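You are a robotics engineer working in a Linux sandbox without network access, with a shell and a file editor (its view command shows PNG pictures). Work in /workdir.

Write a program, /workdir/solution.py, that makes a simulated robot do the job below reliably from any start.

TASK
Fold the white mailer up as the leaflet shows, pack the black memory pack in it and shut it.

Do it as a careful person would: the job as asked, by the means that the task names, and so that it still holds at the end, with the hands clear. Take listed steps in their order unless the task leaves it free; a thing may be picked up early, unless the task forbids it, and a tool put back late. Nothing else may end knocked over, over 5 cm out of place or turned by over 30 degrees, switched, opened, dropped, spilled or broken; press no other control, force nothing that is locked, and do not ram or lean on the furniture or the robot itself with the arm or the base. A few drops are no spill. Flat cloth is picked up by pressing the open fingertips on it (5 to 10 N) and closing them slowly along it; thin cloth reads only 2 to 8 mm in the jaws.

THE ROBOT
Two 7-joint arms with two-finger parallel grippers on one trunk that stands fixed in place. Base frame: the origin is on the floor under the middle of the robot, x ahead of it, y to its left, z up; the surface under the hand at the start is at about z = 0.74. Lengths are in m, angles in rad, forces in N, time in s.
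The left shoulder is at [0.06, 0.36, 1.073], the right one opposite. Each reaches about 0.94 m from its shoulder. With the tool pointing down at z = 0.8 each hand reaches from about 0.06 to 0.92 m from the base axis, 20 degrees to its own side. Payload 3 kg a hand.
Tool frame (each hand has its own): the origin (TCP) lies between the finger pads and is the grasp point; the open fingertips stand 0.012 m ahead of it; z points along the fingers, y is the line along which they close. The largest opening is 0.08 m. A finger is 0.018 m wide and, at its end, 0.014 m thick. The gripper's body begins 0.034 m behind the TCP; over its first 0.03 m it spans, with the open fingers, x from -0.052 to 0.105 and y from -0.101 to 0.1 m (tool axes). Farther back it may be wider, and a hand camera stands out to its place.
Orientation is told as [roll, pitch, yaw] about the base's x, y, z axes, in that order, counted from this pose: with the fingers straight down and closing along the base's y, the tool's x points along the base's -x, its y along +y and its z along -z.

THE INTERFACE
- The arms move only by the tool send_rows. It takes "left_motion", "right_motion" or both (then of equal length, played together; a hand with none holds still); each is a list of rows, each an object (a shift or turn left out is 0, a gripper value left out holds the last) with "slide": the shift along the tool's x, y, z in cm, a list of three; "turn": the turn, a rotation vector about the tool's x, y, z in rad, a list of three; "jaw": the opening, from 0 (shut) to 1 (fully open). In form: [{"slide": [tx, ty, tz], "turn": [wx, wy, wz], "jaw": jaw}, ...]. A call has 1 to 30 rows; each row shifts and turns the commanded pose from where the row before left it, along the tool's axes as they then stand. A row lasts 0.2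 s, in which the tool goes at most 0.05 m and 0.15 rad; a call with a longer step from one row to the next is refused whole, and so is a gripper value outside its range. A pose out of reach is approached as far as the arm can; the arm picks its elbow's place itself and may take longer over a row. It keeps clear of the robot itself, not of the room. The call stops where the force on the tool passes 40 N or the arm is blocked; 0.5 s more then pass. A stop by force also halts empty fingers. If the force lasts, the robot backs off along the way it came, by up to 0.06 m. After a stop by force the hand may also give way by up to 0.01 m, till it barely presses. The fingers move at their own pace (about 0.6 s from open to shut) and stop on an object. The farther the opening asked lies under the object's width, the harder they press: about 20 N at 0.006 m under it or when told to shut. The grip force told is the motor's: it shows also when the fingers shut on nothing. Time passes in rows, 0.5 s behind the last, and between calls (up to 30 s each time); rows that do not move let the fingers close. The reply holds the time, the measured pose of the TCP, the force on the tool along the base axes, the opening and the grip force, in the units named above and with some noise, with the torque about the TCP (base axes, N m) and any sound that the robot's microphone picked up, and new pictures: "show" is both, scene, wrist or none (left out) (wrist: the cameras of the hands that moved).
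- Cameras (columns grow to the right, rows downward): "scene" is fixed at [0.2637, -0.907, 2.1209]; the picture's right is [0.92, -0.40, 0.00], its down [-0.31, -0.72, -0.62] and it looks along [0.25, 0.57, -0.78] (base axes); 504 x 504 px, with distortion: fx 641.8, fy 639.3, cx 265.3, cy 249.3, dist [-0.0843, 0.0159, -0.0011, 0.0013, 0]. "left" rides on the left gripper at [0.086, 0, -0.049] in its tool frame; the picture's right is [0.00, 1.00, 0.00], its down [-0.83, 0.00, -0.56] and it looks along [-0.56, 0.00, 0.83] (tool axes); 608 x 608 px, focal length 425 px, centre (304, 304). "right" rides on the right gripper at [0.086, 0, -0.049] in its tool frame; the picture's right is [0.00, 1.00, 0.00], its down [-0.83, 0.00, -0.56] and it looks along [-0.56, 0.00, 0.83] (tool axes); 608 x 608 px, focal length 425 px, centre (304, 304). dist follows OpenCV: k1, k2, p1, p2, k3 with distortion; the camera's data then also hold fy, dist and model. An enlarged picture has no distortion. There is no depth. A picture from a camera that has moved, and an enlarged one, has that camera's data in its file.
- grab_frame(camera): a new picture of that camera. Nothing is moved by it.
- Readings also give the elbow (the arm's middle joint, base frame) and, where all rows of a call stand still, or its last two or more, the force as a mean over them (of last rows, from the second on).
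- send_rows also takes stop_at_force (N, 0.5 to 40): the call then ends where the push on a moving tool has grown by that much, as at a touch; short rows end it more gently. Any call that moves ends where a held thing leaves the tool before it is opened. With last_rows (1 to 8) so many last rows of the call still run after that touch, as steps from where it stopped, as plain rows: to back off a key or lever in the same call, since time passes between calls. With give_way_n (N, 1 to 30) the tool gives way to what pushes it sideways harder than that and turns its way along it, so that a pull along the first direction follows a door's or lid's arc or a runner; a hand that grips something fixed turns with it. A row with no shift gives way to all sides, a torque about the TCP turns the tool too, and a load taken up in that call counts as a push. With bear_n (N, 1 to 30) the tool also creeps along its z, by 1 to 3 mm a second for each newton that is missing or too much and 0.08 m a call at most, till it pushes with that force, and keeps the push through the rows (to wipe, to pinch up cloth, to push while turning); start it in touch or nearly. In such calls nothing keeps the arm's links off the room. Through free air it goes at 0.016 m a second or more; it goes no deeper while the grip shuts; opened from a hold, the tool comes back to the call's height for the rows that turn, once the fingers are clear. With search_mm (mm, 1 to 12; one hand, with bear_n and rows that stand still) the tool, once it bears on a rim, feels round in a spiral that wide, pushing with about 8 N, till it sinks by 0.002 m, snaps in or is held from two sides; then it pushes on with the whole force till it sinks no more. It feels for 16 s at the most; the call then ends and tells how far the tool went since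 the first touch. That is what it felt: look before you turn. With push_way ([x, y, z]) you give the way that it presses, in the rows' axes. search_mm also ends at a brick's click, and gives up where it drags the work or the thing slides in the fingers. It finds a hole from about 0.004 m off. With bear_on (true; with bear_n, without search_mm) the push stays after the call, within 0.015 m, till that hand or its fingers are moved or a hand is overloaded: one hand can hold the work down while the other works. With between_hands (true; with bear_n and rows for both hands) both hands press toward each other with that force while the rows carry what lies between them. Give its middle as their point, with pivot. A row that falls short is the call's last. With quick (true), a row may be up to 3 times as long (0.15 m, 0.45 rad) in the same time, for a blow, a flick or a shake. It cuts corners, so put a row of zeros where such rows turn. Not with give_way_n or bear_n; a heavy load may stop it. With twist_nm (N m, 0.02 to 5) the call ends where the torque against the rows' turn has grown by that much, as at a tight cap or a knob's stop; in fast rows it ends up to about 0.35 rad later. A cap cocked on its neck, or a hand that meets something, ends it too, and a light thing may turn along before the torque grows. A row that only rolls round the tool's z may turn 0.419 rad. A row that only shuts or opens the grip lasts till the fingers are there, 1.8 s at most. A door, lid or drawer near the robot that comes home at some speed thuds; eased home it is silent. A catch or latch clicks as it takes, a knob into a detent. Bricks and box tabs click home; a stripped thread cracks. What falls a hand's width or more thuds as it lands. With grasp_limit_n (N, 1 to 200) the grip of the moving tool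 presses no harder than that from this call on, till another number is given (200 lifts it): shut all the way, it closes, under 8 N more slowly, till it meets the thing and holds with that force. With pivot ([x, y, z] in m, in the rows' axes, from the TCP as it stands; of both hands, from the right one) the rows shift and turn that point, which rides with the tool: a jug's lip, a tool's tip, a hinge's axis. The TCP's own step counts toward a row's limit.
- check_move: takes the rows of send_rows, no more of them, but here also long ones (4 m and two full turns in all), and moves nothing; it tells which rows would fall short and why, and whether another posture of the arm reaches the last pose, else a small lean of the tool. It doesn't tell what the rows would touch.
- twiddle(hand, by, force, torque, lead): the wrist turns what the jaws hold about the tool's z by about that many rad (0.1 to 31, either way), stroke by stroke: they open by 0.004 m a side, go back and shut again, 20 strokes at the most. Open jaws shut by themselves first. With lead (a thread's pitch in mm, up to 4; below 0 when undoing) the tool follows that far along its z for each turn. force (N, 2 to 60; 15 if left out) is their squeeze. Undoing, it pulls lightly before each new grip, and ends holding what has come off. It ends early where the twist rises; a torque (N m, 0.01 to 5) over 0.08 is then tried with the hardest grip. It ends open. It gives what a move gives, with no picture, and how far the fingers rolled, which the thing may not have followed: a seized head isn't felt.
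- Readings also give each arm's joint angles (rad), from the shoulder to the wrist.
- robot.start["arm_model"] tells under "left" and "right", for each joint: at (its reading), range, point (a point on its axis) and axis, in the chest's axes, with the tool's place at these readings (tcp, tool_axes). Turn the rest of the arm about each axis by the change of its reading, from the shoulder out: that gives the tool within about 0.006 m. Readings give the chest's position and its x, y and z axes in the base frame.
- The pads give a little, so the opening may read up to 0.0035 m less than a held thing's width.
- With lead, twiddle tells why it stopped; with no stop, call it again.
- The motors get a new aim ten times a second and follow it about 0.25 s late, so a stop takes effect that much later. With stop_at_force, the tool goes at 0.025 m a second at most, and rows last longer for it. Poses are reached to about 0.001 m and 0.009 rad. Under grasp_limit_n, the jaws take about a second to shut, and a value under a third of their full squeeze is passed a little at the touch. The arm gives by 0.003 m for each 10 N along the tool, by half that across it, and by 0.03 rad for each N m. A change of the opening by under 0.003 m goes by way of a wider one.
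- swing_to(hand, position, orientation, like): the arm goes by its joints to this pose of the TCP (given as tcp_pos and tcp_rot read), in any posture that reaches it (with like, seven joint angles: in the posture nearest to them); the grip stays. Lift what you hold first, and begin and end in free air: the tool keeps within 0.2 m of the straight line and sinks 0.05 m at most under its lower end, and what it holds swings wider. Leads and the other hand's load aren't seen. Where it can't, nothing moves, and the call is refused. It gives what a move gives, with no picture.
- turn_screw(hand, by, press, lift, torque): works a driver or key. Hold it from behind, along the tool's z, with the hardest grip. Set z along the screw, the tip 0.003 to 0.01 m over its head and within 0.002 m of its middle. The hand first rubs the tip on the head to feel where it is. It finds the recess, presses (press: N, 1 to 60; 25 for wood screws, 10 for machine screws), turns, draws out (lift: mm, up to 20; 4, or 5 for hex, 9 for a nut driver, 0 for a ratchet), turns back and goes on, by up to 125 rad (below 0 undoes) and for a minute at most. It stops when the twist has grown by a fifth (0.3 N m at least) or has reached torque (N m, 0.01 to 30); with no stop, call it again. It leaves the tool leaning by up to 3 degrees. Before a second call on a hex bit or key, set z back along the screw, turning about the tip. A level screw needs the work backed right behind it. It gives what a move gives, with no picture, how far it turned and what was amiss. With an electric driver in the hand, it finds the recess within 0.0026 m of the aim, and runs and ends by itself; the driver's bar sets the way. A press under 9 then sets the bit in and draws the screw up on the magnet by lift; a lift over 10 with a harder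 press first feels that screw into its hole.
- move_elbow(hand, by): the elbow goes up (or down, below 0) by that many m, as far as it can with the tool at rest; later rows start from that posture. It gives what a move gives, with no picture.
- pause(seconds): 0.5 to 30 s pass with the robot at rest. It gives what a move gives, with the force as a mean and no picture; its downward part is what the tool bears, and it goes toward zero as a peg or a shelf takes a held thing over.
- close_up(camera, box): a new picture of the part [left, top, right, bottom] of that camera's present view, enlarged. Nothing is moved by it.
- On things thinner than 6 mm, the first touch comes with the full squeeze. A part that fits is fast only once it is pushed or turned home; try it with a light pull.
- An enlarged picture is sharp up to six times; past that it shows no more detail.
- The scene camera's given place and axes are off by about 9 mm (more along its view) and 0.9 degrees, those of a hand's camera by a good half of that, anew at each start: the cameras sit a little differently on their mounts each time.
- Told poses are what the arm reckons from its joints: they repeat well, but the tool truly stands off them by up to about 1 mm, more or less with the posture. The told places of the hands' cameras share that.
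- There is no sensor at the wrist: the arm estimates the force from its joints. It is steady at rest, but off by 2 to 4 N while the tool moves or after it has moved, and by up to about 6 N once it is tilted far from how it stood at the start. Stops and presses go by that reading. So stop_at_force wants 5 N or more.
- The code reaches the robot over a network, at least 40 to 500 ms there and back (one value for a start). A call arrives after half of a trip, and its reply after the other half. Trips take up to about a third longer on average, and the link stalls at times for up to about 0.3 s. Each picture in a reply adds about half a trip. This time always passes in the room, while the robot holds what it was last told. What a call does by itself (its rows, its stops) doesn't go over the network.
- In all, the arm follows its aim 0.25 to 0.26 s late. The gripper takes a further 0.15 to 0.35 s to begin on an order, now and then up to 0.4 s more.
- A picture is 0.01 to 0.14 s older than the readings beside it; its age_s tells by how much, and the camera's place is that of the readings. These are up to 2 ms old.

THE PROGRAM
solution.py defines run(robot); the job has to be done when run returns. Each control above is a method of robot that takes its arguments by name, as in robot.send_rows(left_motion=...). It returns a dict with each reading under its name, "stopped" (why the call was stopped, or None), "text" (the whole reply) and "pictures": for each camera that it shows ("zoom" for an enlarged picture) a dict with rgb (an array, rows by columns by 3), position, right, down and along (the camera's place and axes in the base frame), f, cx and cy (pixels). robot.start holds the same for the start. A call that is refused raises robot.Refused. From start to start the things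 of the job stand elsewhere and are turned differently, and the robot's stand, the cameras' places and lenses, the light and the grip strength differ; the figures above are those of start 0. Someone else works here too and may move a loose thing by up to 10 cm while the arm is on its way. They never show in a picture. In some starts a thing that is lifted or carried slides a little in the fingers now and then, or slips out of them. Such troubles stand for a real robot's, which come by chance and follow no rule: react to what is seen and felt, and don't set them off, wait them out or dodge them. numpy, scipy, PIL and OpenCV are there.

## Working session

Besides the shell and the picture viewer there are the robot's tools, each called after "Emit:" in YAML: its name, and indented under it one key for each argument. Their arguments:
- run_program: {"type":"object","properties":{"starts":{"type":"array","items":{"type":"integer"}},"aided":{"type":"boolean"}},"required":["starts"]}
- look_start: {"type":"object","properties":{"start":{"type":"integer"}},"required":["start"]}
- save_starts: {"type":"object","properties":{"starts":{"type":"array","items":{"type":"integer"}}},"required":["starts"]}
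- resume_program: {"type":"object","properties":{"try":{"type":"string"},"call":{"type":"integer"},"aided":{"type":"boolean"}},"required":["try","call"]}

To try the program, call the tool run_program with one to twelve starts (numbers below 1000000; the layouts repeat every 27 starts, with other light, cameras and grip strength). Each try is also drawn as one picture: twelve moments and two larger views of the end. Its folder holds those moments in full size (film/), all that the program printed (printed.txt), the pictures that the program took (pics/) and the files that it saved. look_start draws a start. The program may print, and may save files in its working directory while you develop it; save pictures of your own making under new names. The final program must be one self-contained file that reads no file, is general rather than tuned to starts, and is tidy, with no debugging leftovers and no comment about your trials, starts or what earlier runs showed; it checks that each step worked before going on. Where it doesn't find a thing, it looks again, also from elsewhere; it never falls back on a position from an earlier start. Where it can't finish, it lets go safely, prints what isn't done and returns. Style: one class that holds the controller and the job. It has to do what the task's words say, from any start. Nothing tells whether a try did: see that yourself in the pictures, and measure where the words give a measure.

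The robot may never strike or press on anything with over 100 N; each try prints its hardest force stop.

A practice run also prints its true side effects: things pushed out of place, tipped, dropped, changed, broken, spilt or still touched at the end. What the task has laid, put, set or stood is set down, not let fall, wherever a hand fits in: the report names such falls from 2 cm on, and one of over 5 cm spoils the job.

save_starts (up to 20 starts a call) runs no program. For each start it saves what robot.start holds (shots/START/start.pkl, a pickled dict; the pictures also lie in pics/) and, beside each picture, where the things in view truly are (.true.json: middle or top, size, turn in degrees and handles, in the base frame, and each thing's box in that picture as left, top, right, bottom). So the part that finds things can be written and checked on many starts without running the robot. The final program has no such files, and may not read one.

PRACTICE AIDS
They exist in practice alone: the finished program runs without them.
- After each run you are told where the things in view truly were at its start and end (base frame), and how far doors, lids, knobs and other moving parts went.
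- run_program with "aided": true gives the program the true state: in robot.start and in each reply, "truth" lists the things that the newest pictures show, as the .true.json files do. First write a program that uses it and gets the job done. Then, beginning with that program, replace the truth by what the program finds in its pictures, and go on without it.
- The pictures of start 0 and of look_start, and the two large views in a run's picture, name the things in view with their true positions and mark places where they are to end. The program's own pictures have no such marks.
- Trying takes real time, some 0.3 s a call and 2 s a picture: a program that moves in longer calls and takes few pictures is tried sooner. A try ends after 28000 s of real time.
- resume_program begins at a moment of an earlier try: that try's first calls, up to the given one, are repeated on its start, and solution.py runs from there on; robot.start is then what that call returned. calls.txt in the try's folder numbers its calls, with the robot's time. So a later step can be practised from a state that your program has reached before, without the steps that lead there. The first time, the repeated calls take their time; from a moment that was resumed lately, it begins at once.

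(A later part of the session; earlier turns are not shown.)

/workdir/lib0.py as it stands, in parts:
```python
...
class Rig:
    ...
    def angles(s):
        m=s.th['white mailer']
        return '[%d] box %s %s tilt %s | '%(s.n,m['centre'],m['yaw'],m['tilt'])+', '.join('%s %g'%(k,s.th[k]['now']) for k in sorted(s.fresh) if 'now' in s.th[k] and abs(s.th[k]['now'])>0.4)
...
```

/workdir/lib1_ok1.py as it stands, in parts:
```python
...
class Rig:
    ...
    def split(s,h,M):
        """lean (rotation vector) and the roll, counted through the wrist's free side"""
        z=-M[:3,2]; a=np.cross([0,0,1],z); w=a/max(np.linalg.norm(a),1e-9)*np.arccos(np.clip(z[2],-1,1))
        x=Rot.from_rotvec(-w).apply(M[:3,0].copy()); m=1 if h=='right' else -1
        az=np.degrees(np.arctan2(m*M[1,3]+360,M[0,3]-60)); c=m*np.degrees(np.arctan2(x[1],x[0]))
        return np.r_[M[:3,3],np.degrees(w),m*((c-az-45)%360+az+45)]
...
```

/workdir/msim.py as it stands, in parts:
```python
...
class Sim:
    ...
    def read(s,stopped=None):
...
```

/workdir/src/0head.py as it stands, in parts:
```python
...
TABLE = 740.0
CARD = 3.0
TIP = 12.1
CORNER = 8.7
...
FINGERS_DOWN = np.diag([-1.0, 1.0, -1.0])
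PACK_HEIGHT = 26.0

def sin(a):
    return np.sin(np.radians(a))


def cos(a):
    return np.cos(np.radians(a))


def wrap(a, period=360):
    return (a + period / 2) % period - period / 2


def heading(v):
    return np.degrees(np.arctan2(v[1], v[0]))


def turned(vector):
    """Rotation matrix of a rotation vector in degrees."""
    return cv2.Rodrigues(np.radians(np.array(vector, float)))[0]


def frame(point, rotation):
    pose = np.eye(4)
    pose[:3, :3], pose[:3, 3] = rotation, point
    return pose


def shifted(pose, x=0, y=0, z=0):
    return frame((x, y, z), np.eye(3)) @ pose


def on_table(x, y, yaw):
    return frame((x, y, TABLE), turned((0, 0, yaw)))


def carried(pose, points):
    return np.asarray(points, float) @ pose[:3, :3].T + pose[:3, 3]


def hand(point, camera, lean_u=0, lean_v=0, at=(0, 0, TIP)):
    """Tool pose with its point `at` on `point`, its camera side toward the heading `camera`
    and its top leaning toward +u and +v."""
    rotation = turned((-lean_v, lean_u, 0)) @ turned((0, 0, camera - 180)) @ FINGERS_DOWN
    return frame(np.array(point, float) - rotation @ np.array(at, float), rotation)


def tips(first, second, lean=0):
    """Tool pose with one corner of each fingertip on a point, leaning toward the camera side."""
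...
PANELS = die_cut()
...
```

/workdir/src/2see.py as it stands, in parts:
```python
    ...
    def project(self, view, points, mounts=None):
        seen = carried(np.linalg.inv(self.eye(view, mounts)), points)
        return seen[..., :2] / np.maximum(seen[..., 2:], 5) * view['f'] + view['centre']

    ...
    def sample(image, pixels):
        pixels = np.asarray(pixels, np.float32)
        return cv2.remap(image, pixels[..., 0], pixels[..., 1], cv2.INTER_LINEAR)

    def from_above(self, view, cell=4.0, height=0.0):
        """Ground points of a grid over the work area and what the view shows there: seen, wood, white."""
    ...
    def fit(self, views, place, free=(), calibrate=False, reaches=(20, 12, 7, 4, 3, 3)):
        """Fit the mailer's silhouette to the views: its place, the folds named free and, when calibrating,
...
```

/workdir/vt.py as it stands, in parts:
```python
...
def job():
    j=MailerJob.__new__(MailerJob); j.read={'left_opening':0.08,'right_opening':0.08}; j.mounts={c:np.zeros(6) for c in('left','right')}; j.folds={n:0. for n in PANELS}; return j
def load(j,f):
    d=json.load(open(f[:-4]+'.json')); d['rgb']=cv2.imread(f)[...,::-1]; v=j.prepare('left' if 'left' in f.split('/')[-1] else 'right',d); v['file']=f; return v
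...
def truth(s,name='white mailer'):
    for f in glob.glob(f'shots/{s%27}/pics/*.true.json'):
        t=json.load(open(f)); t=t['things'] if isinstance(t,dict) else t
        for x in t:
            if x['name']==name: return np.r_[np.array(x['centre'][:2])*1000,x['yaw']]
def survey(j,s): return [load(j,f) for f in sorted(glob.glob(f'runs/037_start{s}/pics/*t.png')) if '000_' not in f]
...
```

```bash
cd /workdir/src; cat > 1ctl.py <<'E'
    """The two-arm controller, the seeing and the job."""

    def __init__(self, robot):
        self.robot = robot
        self.read = dict(robot.start)
        self.mounts = {name: np.zeros(6) for name in HANDS}
        self.offsets = {name: np.zeros(3) for name in HANDS}
        self.aims = {name: self.measured(name) for name in HANDS}
        self.place = np.zeros(3)
        self.folds = dict.fromkeys(PANELS, 0.0)
        self.site = None
        self.table_edge = None
        self.side = 1
        self.clicks = 0

    # ------------------------------------------------------------------ moving, in the base frame

    def measured(self, name):
        rotation = Rotation.from_euler('xyz', self.read[name + '_tcp_rot']).as_matrix() @ FINGERS_DOWN
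        return frame(np.array(self.read[name + '_tcp_pos']) * 1000 + self.offsets[name], rotation)

    def opening(self, name):
        return self.read[name + '_opening'] * 1000

    def call(self, control, **arguments):
        try:
            reply = getattr(self.robot, control)(**arguments)
        except self.robot.Refused as refusal:
            raise RuntimeError(f'a move was refused: {refusal}') from None
        self.read.update(reply)
        self.clicks += sum(line.count('click') for line in reply['text'].split('\n') if 'heard' in line)
        return reply

    def wait(self, seconds):
        self.call('pause', seconds=seconds)

    def follow(self, paths, jaws=None, step=40, turn=7, **options):
        """Lead the hands through their poses together, by rows of at most `step` mm and `turn` degrees.
        Tells whether they got there: a touch asked for, or losing what the jaws hold, ends it early."""
        length = max(map(len, paths.values()))
        rows, reached = {name: [] for name in paths}, {name: [self.aims[name]] for name in paths}
        for i in range(length):
            legs = {}
            for name, path in paths.items():
                start, end = reached[name][-1], path[min(i, len(path) - 1)]
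                legs[name] = (start, end[:3, 3] - start[:3, 3],
                              Rotation.from_matrix(start[:3, :3].T @ end[:3, :3]).as_rotvec(degrees=True))
            count = int(np.ceil(max(max(np.linalg.norm(slide) / step, np.linalg.norm(twist) / turn, 1) - 1e-6
                                    for _, slide, twist in legs.values())))
            for name, (start, slide, twist) in legs.items():
                for share in np.arange(1, count + 1) / count:
                    row = {'slide': (slide @ reached[name][-1][:3, :3] / count / 10).tolist(),
                           'turn': np.radians(twist / count).tolist()}
                    if jaws and jaws.get(name) is not None:
                        row['jaw'] = float(jaws[name]) / 80
                    rows[name].append(row)
                    reached[name].append(frame(start[:3, 3] + slide * share, start[:3, :3] @ turned(twist * share)))
        total = len(next(iter(rows.values())))
        for first in range(0, total, 30):
            reply = self.call('send_rows', **{name + '_motion': rows[name][first:first + 30] for name in rows}, **options)
            stopped, short = reply['stopped'], 'out of reach' in reply['text']
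            for name in rows:
                self.aims[name] = self.measured(name) if stopped or short else reached[name][min(first + 30, total)]
            if short or (stopped and 'stop_at_force' not in options and 'left the tool' not in stopped):
                raise RuntimeError(f'a move fell short: {stopped or "out of reach"}')
            if stopped:
                return False
        return True

    @staticmethod
    def lean_and_roll(name, pose):
        """Place, lean and roll of a pose. The roll is counted so that it never passes the wrist's stop."""
        top = -pose[:3, 2]
        axis = np.cross((0, 0, 1), top)
        lean = axis / max(np.linalg.norm(axis), 1e-9) * np.degrees(np.arccos(np.clip(top[2], -1, 1)))
        mirror = 1 if name == 'right' else -1
        stop = heading((pose[0, 3] - 60, mirror * pose[1, 3] + 360)) + 45
        roll = mirror * heading(turned(-lean) @ pose[:3, 0])
        return np.r_[pose[:3, 3], lean, mirror * ((roll - stop) % 360 + stop)]

    def swing(self, paths, jaws=None):
        """Travel through free air, rolling the wrists round their free side."""
        length = max(map(len, paths.values()))
        stations = {name: np.array([self.lean_and_roll(name, pose)
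                                    for pose in [self.aims[name], *path, *[path[-1]] * (length - len(path))]])
                    for name, path in paths.items()}
        dense = {name: [] for name in paths}
        for i in range(length):
            legs = [path[i + 1] - path[i] for path in stations.values()]
            count = int(np.ceil(max(max(np.linalg.norm(leg[:3]) / 45, np.linalg.norm(leg[3:]) / 7.5, 1) for leg in legs)))
            for name, path in stations.items():
                dense[name] += [frame(q[:3], turned(q[3:6]) @ turned((0, 0, q[6] - 180)) @ FINGERS_DOWN)
                                for q in np.linspace(path[i], path[i + 1], count + 1)[1:]]
        return self.follow(dense, jaws, step=48, turn=8.4)

    def raised(self, name, height):
        pose = self.aims[name]
        return shifted(pose, z=max(0, TABLE + height - pose[2, 3]))

    def standby(self, name):
        """Where a hand waits, well to its own side of the work."""
        middle = self.place[1] if self.site is None else self.site[1]
        if name == 'left':
            return hand((470, middle + 360, TABLE + 260), 160)
        return hand((470, max(middle - 330, -560), TABLE + 260), 200)

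    # ------------------------------------------------------------------ moving, in the mailer's frame

    def hand_of(self, role):
        return 'right' if (role == 'A') == (self.side > 0) else 'left'

    def in_room(self, pose):
        return on_table(*self.place) @ np.diag([self.side, 1, 1, 1.0]) @ pose @ np.diag([1, self.side, 1, 1.0])

    def aim(self, role):
        pose = np.linalg.inv(on_table(*self.place)) @ self.aims[self.hand_of(role)]
        return np.diag([self.side, 1, 1, 1.0]) @ pose @ np.diag([1, self.side, 1, 1.0])

    def force(self, role):
        return np.array(self.read[self.hand_of(role) + '_force']) @ on_table(*self.place)[:3, :3] * (self.side, 1, 1)

    def go(self, role, *poses, jaw=None, **options):
        name = self.hand_of(role)
        return self.follow({name: [self.in_room(pose) for pose in poses]}, {name: jaw}, **options)

    def travel(self, role, *poses, jaw=None):
        name = self.hand_of(role)
        return self.swing({name: [self.in_room(pose) for pose in poses]}, {name: jaw})

    def grip(self, role, jaw, rows=4):
        return self.go(role, *[self.aim(role)] * rows, jaw=jaw)

    def press(self, role, pose, newtons):
        """Come down on a touching pose and bear on it with no sideways load."""
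        self.go(role, shifted(pose, z=3), step=20)
        free = self.force(role)
        self.go(role, shifted(pose, z=-0.29 * newtons), step=2)
        for _ in range(2):
            x, y, z = self.force(role) - free
            self.go(role, shifted(self.aim(role), x / 5, y / 5, (z - newtons) / 2.6), step=2)
E
sed -i "s/^PACK_HEIGHT = 26.0/PACK_HEIGHT = 26.0\nHANDS = ('left', 'right')/" 0head.py
cat > 4fold.py <<'E'

    # ------------------------------------------------------------------ holding the mailer

    def pinch(self, u=-58, lean=22, z=26, bear=0):
        """The holder takes the front wall and bears down by so many mm."""
        def at(height, aside=0):
            return hand((u + aside, -58, height), 180, -lean)

        self.travel('B', at(220, -110), at(110, -25), at(70, -5), jaw=28)
        self.go('B', at(z), step=20)
        self.grip('B', 0, 5)
        if bear:
            self.go('B', at(z - bear), step=2)

    def unpinch(self):
        self.grip('B', 30, 3)
        self.go('B', shifted(self.aim('B'), -10, 0, 50), step=25)
        self.travel('B', shifted(self.aim('B'), -30, -15, 50), hand((-200, -70, 200), -160, -10))

    def slide_to(self, yaw):
        """The holder takes the front wall and slides the mailer to the work site at this yaw."""
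        self.pinch(*((-10, 5, 34) if self.folds['outer+'] > 80 else ()))
        name, start = self.hand_of('B'), self.place
        way = np.r_[self.site - start[:2], wrap(yaw - start[2])]
        hold = np.linalg.inv(on_table(*start)) @ self.aims[name]
        count = int(max(np.linalg.norm(way[:2]) / 8, abs(way[2]) / 3)) + 2
        if self.follow({name: [on_table(*start + way * share) @ hold for share in np.linspace(0, 1, count)[1:]]}):
            self.place = start + way
        else:
            now = self.aims[name] @ np.linalg.inv(hold)
            self.place = np.r_[now[:2, 3], heading(now[:, 0])]
        self.unpinch()

    # ------------------------------------------------------------------ folding

    def raise_front_wall(self, overfold=148):
        """One fingertip lifts the edge by friction, the other gets under it; then both push the wall over
        and hold it, so that it springs back to upright."""
        def both(v1, z1, v2, z2, lean=0):
            return tips((28, v1, z1), (-28, v2, z2), lean)

        def arc(angle, lean=20, under=0):
            reach, slope = 53 - under, max(angle, 90 - lean)
            v = -56.5 - reach * cos(angle) + sin(angle) + 8 * cos(slope)
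            z = 1.5 + reach * sin(angle) + cos(angle) - 8 * sin(slope)
            return both(v, z, v, z, lean)

        def hold(v):
            return hand((0, v, CARD), 90, 0, 25, at=(CORNER, 0, TIP))

        ready = both(-120, 0, -120, 0)
        self.travel('A', shifted(ready, 0, -80, 200), jaw=44)
        self.travel('B', shifted(hold(12), 0, 40, 130), shifted(hold(12), z=40), jaw=80)
        self.confirm_place('B')
        self.press('B', hold(12), 17)
        self.travel('A', shifted(ready, 0, -30, 130), shifted(ready, z=40))
        self.go('A', both(-116, 8, -120, 8), both(-114, 1, -120, 1.5), step=10)
        self.go('A', both(-112, 0.3, -120, 1), step=1)
        self.go('A', both(-104.5, 0, -111.5, 1), step=1)
        self.go('A', *[both(-104.5 + 0.1 * z, z, -112 + 0.1 * z, 1.2 + 0.1 * z) for z in np.arange(1.5, 9.1, 1.5)])
        self.go('A', *[both(-103.5 - 0.2 * k, 9, -111 + 1.4 * k, 2) for k in range(1, 7)])
        self.go('A', arc(12, 0, 4.5), arc(20, 5, 4), arc(30, 12, 3), arc(45, 20, 1), step=3, turn=2.3)
        self.go('A', *[arc(angle) for angle in (*range(52, 101, 8), *range(92, 35, -12))], step=12)
        self.go('B', shifted(self.aim('B'), z=12), shifted(hold(46), z=8), step=20)
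        self.press('B', hold(46), 15)
        self.go('A', *[arc(angle) for angle in range(50, 121, 7)],
                *[arc(angle, 50 - angle / 4) for angle in np.linspace(124, overfold, 8)], step=8)
        self.wait(8)
        self.go('A', *[arc(angle, 12, -2) for angle in np.linspace(overfold, 85, 8)],
                shifted(arc(85, 12), 0, -15, 40), step=15)
        self.go('B', shifted(self.aim('B'), z=60), step=20)
        self.folds['front'] = 87

    def raise_back_wall(self, overfold=162):
        """Lift the lid by its far edge, push it upright, slide down it and push the back wall over."""
        def both(v1, z1, v2, z2, lean=0):
            return tips((-28, v1, z1), (28, v2, z2), lean)

        def arc(angle, reach, lean):
            v, z = 56.5 + reach * cos(angle) + 1.5 * sin(angle), 1.5 + reach * sin(angle) - 1.5 * cos(angle)
            return both(v, z, v, z, lean)

        hold, ready = hand((-170, 0, CARD), 180, -20, 0, at=(CORNER, 0, TIP)), both(280, 0, 280, 0)
        self.travel('A', shifted(ready, z=160), shifted(ready, z=50), jaw=44)
        self.travel('B', shifted(hold, z=160), shifted(hold, z=40), jaw=80)
        self.confirm_place('A', 'B')
        self.press('B', hold, 17)
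        self.go('A', both(275, 8, 277, 8), both(272, 1, 277, 1.5), step=20)
        self.go('A', both(269, 0.3, 276, 1), step=1)
        self.go('A', both(263, 0, 270, 1), step=1)
        self.go('A', *[both(263 - 0.16 * z, z, 270 - 0.16 * z, 1.2 + 0.22 * z) for z in np.arange(2.5, 28, 2.5)])
        self.go('A', *[both(258.5 + 0.3 * k, 27.5, 265.5 - 1.5 * k, 7) for k in range(1, 6)])
        self.go('A', both(258, 8, 258, 8), both(254, 10, 254, 10, 14), both(250, 14, 250, 14, 27), step=4, turn=4)
        self.go('A', *[arc(angle, 194 + angle / 10, 27) for angle in (7, 12, 18, 25, 33, 42, 51, 60)], step=20)
        self.go('A', *[arc(angle, 198, 28) for angle in range(68, 101, 8)], step=32)
        self.go('A', arc(105, 175, 28), arc(109, 140, 27), arc(113, 90, 24), arc(118, 42, 21), step=12)
        self.go('A', *[arc(angle, 42, 51 - angle / 4) for angle in np.linspace(122, overfold, 10)], step=4)
        self.wait(8)
        self.go('A', arc(140, 42, 15), arc(120, 42, 25), arc(100, 42, 28), arc(85, 42, 28),
                shifted(arc(85, 42, 28), y=45), step=12)
        self.travel('A', shifted(self.aim('A'), 60, 20, 50), hand((260, 100, 130), 20, 10))
        self.go('B', shifted(hold, z=60), step=20)
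        self.folds['back'] = 86

    def fold_ears(self, overfold=152):
        """Both ears on the worker's side, with the inner finger of the open hand."""
        def finger(u, v, camera, lean=32, z=24):
            return hand((u, v, z), camera, lean * cos(camera), lean * sin(camera), at=(0, 50, TIP))

        def on_ear(end, angle):
            off = 1.5 + 9 * abs(cos(angle)) + 10 * abs(sin(angle))
            u, v = 90 + 38 * cos(angle) + off * sin(angle), 56.5 - 38 * sin(angle) + off * cos(angle)
            return finger(u, v + 2, -90, 24, 28) if end == 'back' else finger(u, -v, -90, 0, 22)

        self.pinch(bear=3)
        self.travel('A', shifted(on_ear('front', -40), 40, 0, 160), shifted(on_ear('front', -40), z=90),
                    on_ear('front', -40), jaw=80)
        self.go('A', *[on_ear('front', angle) for angle in np.linspace(-25, overfold, 12)], step=15)
        self.wait(6)
        self.go('A', *[on_ear('front', angle) for angle in (120, 100, 80, 60)], step=25)
        self.travel('A', finger(170, 10, -45, 20), finger(172, 88, 0), finger(129, 88, 0))
        self.go('A', finger(130, 70, 0), finger(132, 56, 0), finger(131, 46, -10), finger(128, 39, -35),
                finger(122, 32, -60, 30, 26), finger(113, 25, -80, 28, 28), finger(101, 20, -90, 26, 28), step=12)
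        self.go('A', *[on_ear('back', angle) for angle in np.linspace(100, overfold, 5)], step=10)
        self.wait(6)
        self.go('A', *[on_ear('back', angle) for angle in (120, 100, 80)],
                hand((190, 0, 35), -90, 0, -15), hand((215, -10, 60), -90), step=25)
        self.unpinch()
        self.folds.update({self.own('front ear'): 88, self.own('back ear'): 86})

    def raise_side_flap(self):
        """Lift the flap by its far edge and push it up against the ears."""
        def both(u1, z1, u2, z2, lean=0, v=0):
            return tips((u1, v, z1), (u2, v - 30, z2), lean)

        def arc(angle, reach, lean, v=0):
            u, z = 93.2 + reach * cos(angle), reach * sin(angle)
            return both(u, z, u, z, lean, v)

        self.travel('A', both(235, 160, 240, 160), both(235, 70, 240, 70), both(218, 12, 224, 12), jaw=18)
        self.go('A', both(211, 1.5, 218, 2), step=20)
        self.go('A', both(208, 0.5, 215, 1.2), both(200.5, 0.2, 208.5, 1.2), step=1.5)
        self.go('A', *[both(200.5 - 0.25 * z, z, 208.5 - 0.25 * z, 1.2 + 0.12 * z) for z in range(2, 15, 2)])
        self.go('A', *[both(197 + 0.4 * k, 14, 205 - 1.4 * k, 3) for k in range(1, 6)])
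        self.go('A', arc(3, 105, 0), arc(6, 103, 10), arc(10, 102, 20), arc(18, 100, 25), step=4, turn=4)
        self.go('A', arc(30, 99, 27, -2), arc(45, 98, 27, -9), arc(60, 97, 27, -20), step=10)
        self.go('A', arc(72, 96, 30, -28), arc(82, 95, 33, -32), step=10)
        self.wait(3)
        self.go('A', arc(60, 97, 27, -28), arc(40, 99, 27, -24), arc(30, 135, 20, -16), step=25)

    def roll_inner_wall(self):
        """Roll the inner wall over the ears with the inner finger, then shut the jaws on the double wall."""
        def finger(u, z, lean=0, gap=44):
            return hand((u, -4, z), -90, lean, 0, at=(0, gap / 2, TIP))

        self.travel('A', finger(225, 85, 10), finger(190, 62, 15), jaw=44)
        self.go('A', finger(170, 66, 17), finger(150, 76, 20), finger(125, 86, 20), finger(108, 90, 20), step=8)
        self.go('A', finger(92, 89, 20), finger(78, 84, 20), finger(66, 76, 20), step=5)
        self.go('A', finger(58, 66, 20), finger(54, 56, 20), step=4)
        self.go('A', finger(53, 44, 15), finger(52, 32, 8), step=4)
        self.go('A', finger(52, 24, 3), finger(52, 17), step=4)
        for gap in (34, 24, 16, 11):
            self.go('A', *[finger(95.2 - gap, 17, 0, gap)] * 2, jaw=gap, step=3)
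        for z in (12, 8, 4):
            self.go('A', *[finger(84.2, z, 0, 11)] * 2, step=3)
        self.go('A', *[finger(84.2, 6, 0, 11)] * 4, jaw=0, step=3)
        self.go('A', *[finger(84.2, 14, 0, 11)] * 3, jaw=40)
        self.go('A', finger(84.8, 66, 0, 10), step=20)

    def press_wall_home(self):
        """Press the top of the double wall down, so that the tabs go into their slots."""
        def above(z):
            return hand((89.5, -4, z), -90)

        self.go('A', *[above(66)] * 3, jaw=0)
        self.go('A', above(58), above(44), step=2.5)
        self.go('A', above(60), above(90), hand((130, -30, 110), -90, 10), step=30)

    def build_side_wall(self):
        self.pinch(bear=6)
        self.raise_side_flap()
        self.roll_inner_wall()
        self.press_wall_home()
        self.unpinch()
        self.folds.update({self.own(name): 90 for name in ('outer', 'top', 'inner', 'front ear', 'back ear')})

    def fold_wing(self):
        """Sweep the lid's wing round with one finger and squeeze it against the lid."""
        def finger(u, v, gap=42, lean=68, z=120):
            return hand((u, v, z), 0, lean, 0, at=(-CORNER, gap / 2, TIP))

        self.pinch(-10, 5, 34, bear=5)
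        self.travel('A', finger(210, 0, 42, 20, 200), finger(190, 20, 42, 40, 130), finger(160, 86), finger(113, 86), jaw=42)
        self.go('A', finger(113, 58), finger(110, 44), finger(102, 34), step=8)
        self.go('A', finger(92, 29), finger(83, 27), finger(70, 26), step=6)
        self.go('A', *[finger(62, 26, 36)] * 2, jaw=36, step=5)
        self.go('A', *[finger(52, 30, 30)] * 2, jaw=30, step=6)
        self.go('A', *[finger(52, 45, 15)] * 3, jaw=15, step=5)
        self.wait(7)
        self.go('A', *[finger(56, 12, 56)] * 4, jaw=56, step=8)
        self.go('A', *[finger(58, -2, 78)] * 3, jaw=78, step=8)
        self.go('A', finger(100, -2, 78), finger(150, -2, 78), step=20)
        self.travel('A', hand((220, -30, 140), -45, 20))
        self.unpinch()
        self.folds[self.own('wing')] = 92

    @staticmethod
    def on_tuck(lid, tuck, along, off):
        """A point off the tuck flap's outer face, with the lid and the flap folded by these angles."""
        way = lid + tuck
        return (0, 56.5 - 109.6 * sin(lid) - along * sin(way) + off * cos(way),
                54.6 + 109.6 * cos(lid) + along * cos(way) + off * sin(way))

    def back_up(self):
        """The holder stands behind the back wall, so that the mailer can't slide away."""
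        def behind(v, z, lean=66):
            return hand((0, v, z), -90, 0, lean, at=(CORNER, 0, TIP))

        self.travel('B', behind(230, 230, 10), behind(190, 130, 30), behind(150, 80), behind(85, 48), jaw=80)
        self.go('B', behind(58, 48), step=8)

    def crease_tuck_flap(self):
        """Pinch the flap and turn it about its crease."""
        take = hand((0, 44, 184), 180, 0, -36)
        self.travel('A', shifted(take, 0, -110, 70), shifted(take, *-70 * take[:3, 2]), jaw=80)
        self.go('A', take, step=20)
        self.grip('A', 0, 5)
        self.go('A', *[hand(self.on_tuck(-angle / 15, angle, 20, 0), 180, 0, angle / 15 - angle)
                       for angle in np.linspace(40, 95, 12)])
        self.wait(6)
        self.grip('A', 80)
        self.go('A', shifted(self.aim('A'), 0, -45, 15), step=25)

    def shut_lid(self):
        """One finger bends the tuck flap in while the other bears on the lid; then the lid is pressed home."""
        def steer(lid, tuck, lean, gap, along, give=3):
            off = 1.5 - give + 11.5 * max(0, cos(lid + tuck - lean))
            return hand(self.on_tuck(lid, tuck, along, off), 180, 0, -lean, at=(0, -gap / 2, TIP))

        def on_lid(lid, lean, gap):
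            point = (0, 56.5 - 87 * sin(lid) + 1.5 * cos(lid), 54.6 + 87 * cos(lid) + 1.5 * sin(lid))
            return hand(point, 180, 0, -lean, at=(0, gap / 2, TIP))

        start = steer(0, 52, 34, 64, 31)
        self.travel('A', shifted(start, 0, -30, 45), shifted(start, z=16), jaw=64)
        self.go('A', steer(0, 52, 34, 64, 31, 0), steer(6, 68, 33, 64, 31, 1), steer(13, 82, 30, 64, 33, 2),
                steer(22, 94, 26, 64, 35), steer(34, 104, 20, 64, 36), steer(42, 108, 20, 64, 36), step=8)
        for gap in (54, 46, 41):
            self.go('A', *[steer(43, 110, 20, gap, 36)] * 2, jaw=gap, step=4)
        for lid, gap in ((47, 36), (51, 32), (55, 28)):
            self.go('A', *[steer(lid, 113, lid - 26, gap, gap - 4)] * 2, jaw=gap, step=4)
        self.go('A', steer(59, 113, 33, 28, 24), steer(63, 113, 37, 28, 24), step=4)
        self.go('A', steer(67, 113, 41, 28, 24), steer(73, 111, 45, 28, 24), step=3)
        self.go('A', on_lid(75, 25, 28), on_lid(76, 10, 28), step=4)
        self.go('A', *[on_lid(77, 10, 60)] * 3, jaw=60)
        self.go('A', *[on_lid(lid, 10, 60) for lid in (80, 85, 90, 93)], step=3)
        self.wait(8)
        self.go('A', shifted(self.aim('A'), z=60), step=15)

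    def close_up(self):
        self.back_up()
        self.crease_tuck_flap()
        self.shut_lid()
        self.go('B', shifted(self.aim('B'), 0, 50, 50), step=15)
        self.folds.update(lid=90, tuck=90)

    def own(self, panel):
        """The name of this panel on the worker's side."""
        return panel + ('+' if self.side > 0 else '-')
E
cd ..; cat > /tmp/t.py <<'E'
exec(open('vt.py').read().split("if __name__")[0])
ims=[];pk=[]
for s in(0,4,5,9,13,20):
    j=job(); V=survey(j,s); r=j.fit(V,truth(s),calibrate=True); j.mounts=r['mounts']
    M=[j.from_above(v) for v in V]; seen=sum(m[1] for m in M)>0; wood=sum(m[2] for m in M)>0; white=sum(m[3] for m in M)>0
    im=np.zeros(seen.shape+(3,),'u1'); im[seen]=80; im[white]=255; im[wood]=(60,140,200); ims.append(im[::-1,::-1])
    p=truth(s,'black memory pack'); u,v=np.meshgrid(np.arange(-55,55,.4),np.arange(40,-40,-.4)); P=carried(on_table(*p),np.dstack([u,v,u*0+26]))
    pk.append(cv2.resize(j.sample(V[1]['rgb'],j.project(V[1],P))[...,::-1].astype('u1'),(275,200)))
a=np.vstack([np.hstack(ims[:3]),np.hstack(ims[3:])]); b=np.vstack([np.hstack(pk[:3]),np.hstack(pk[3:])]); b=np.pad(b,((0,0),(0,a.shape[1]-b.shape[1]),(0,0)))
cv2.imwrite('v/a.png',np.vstack([a,b]))
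E
python3 /tmp/t.py
```

```text
(no output)
```

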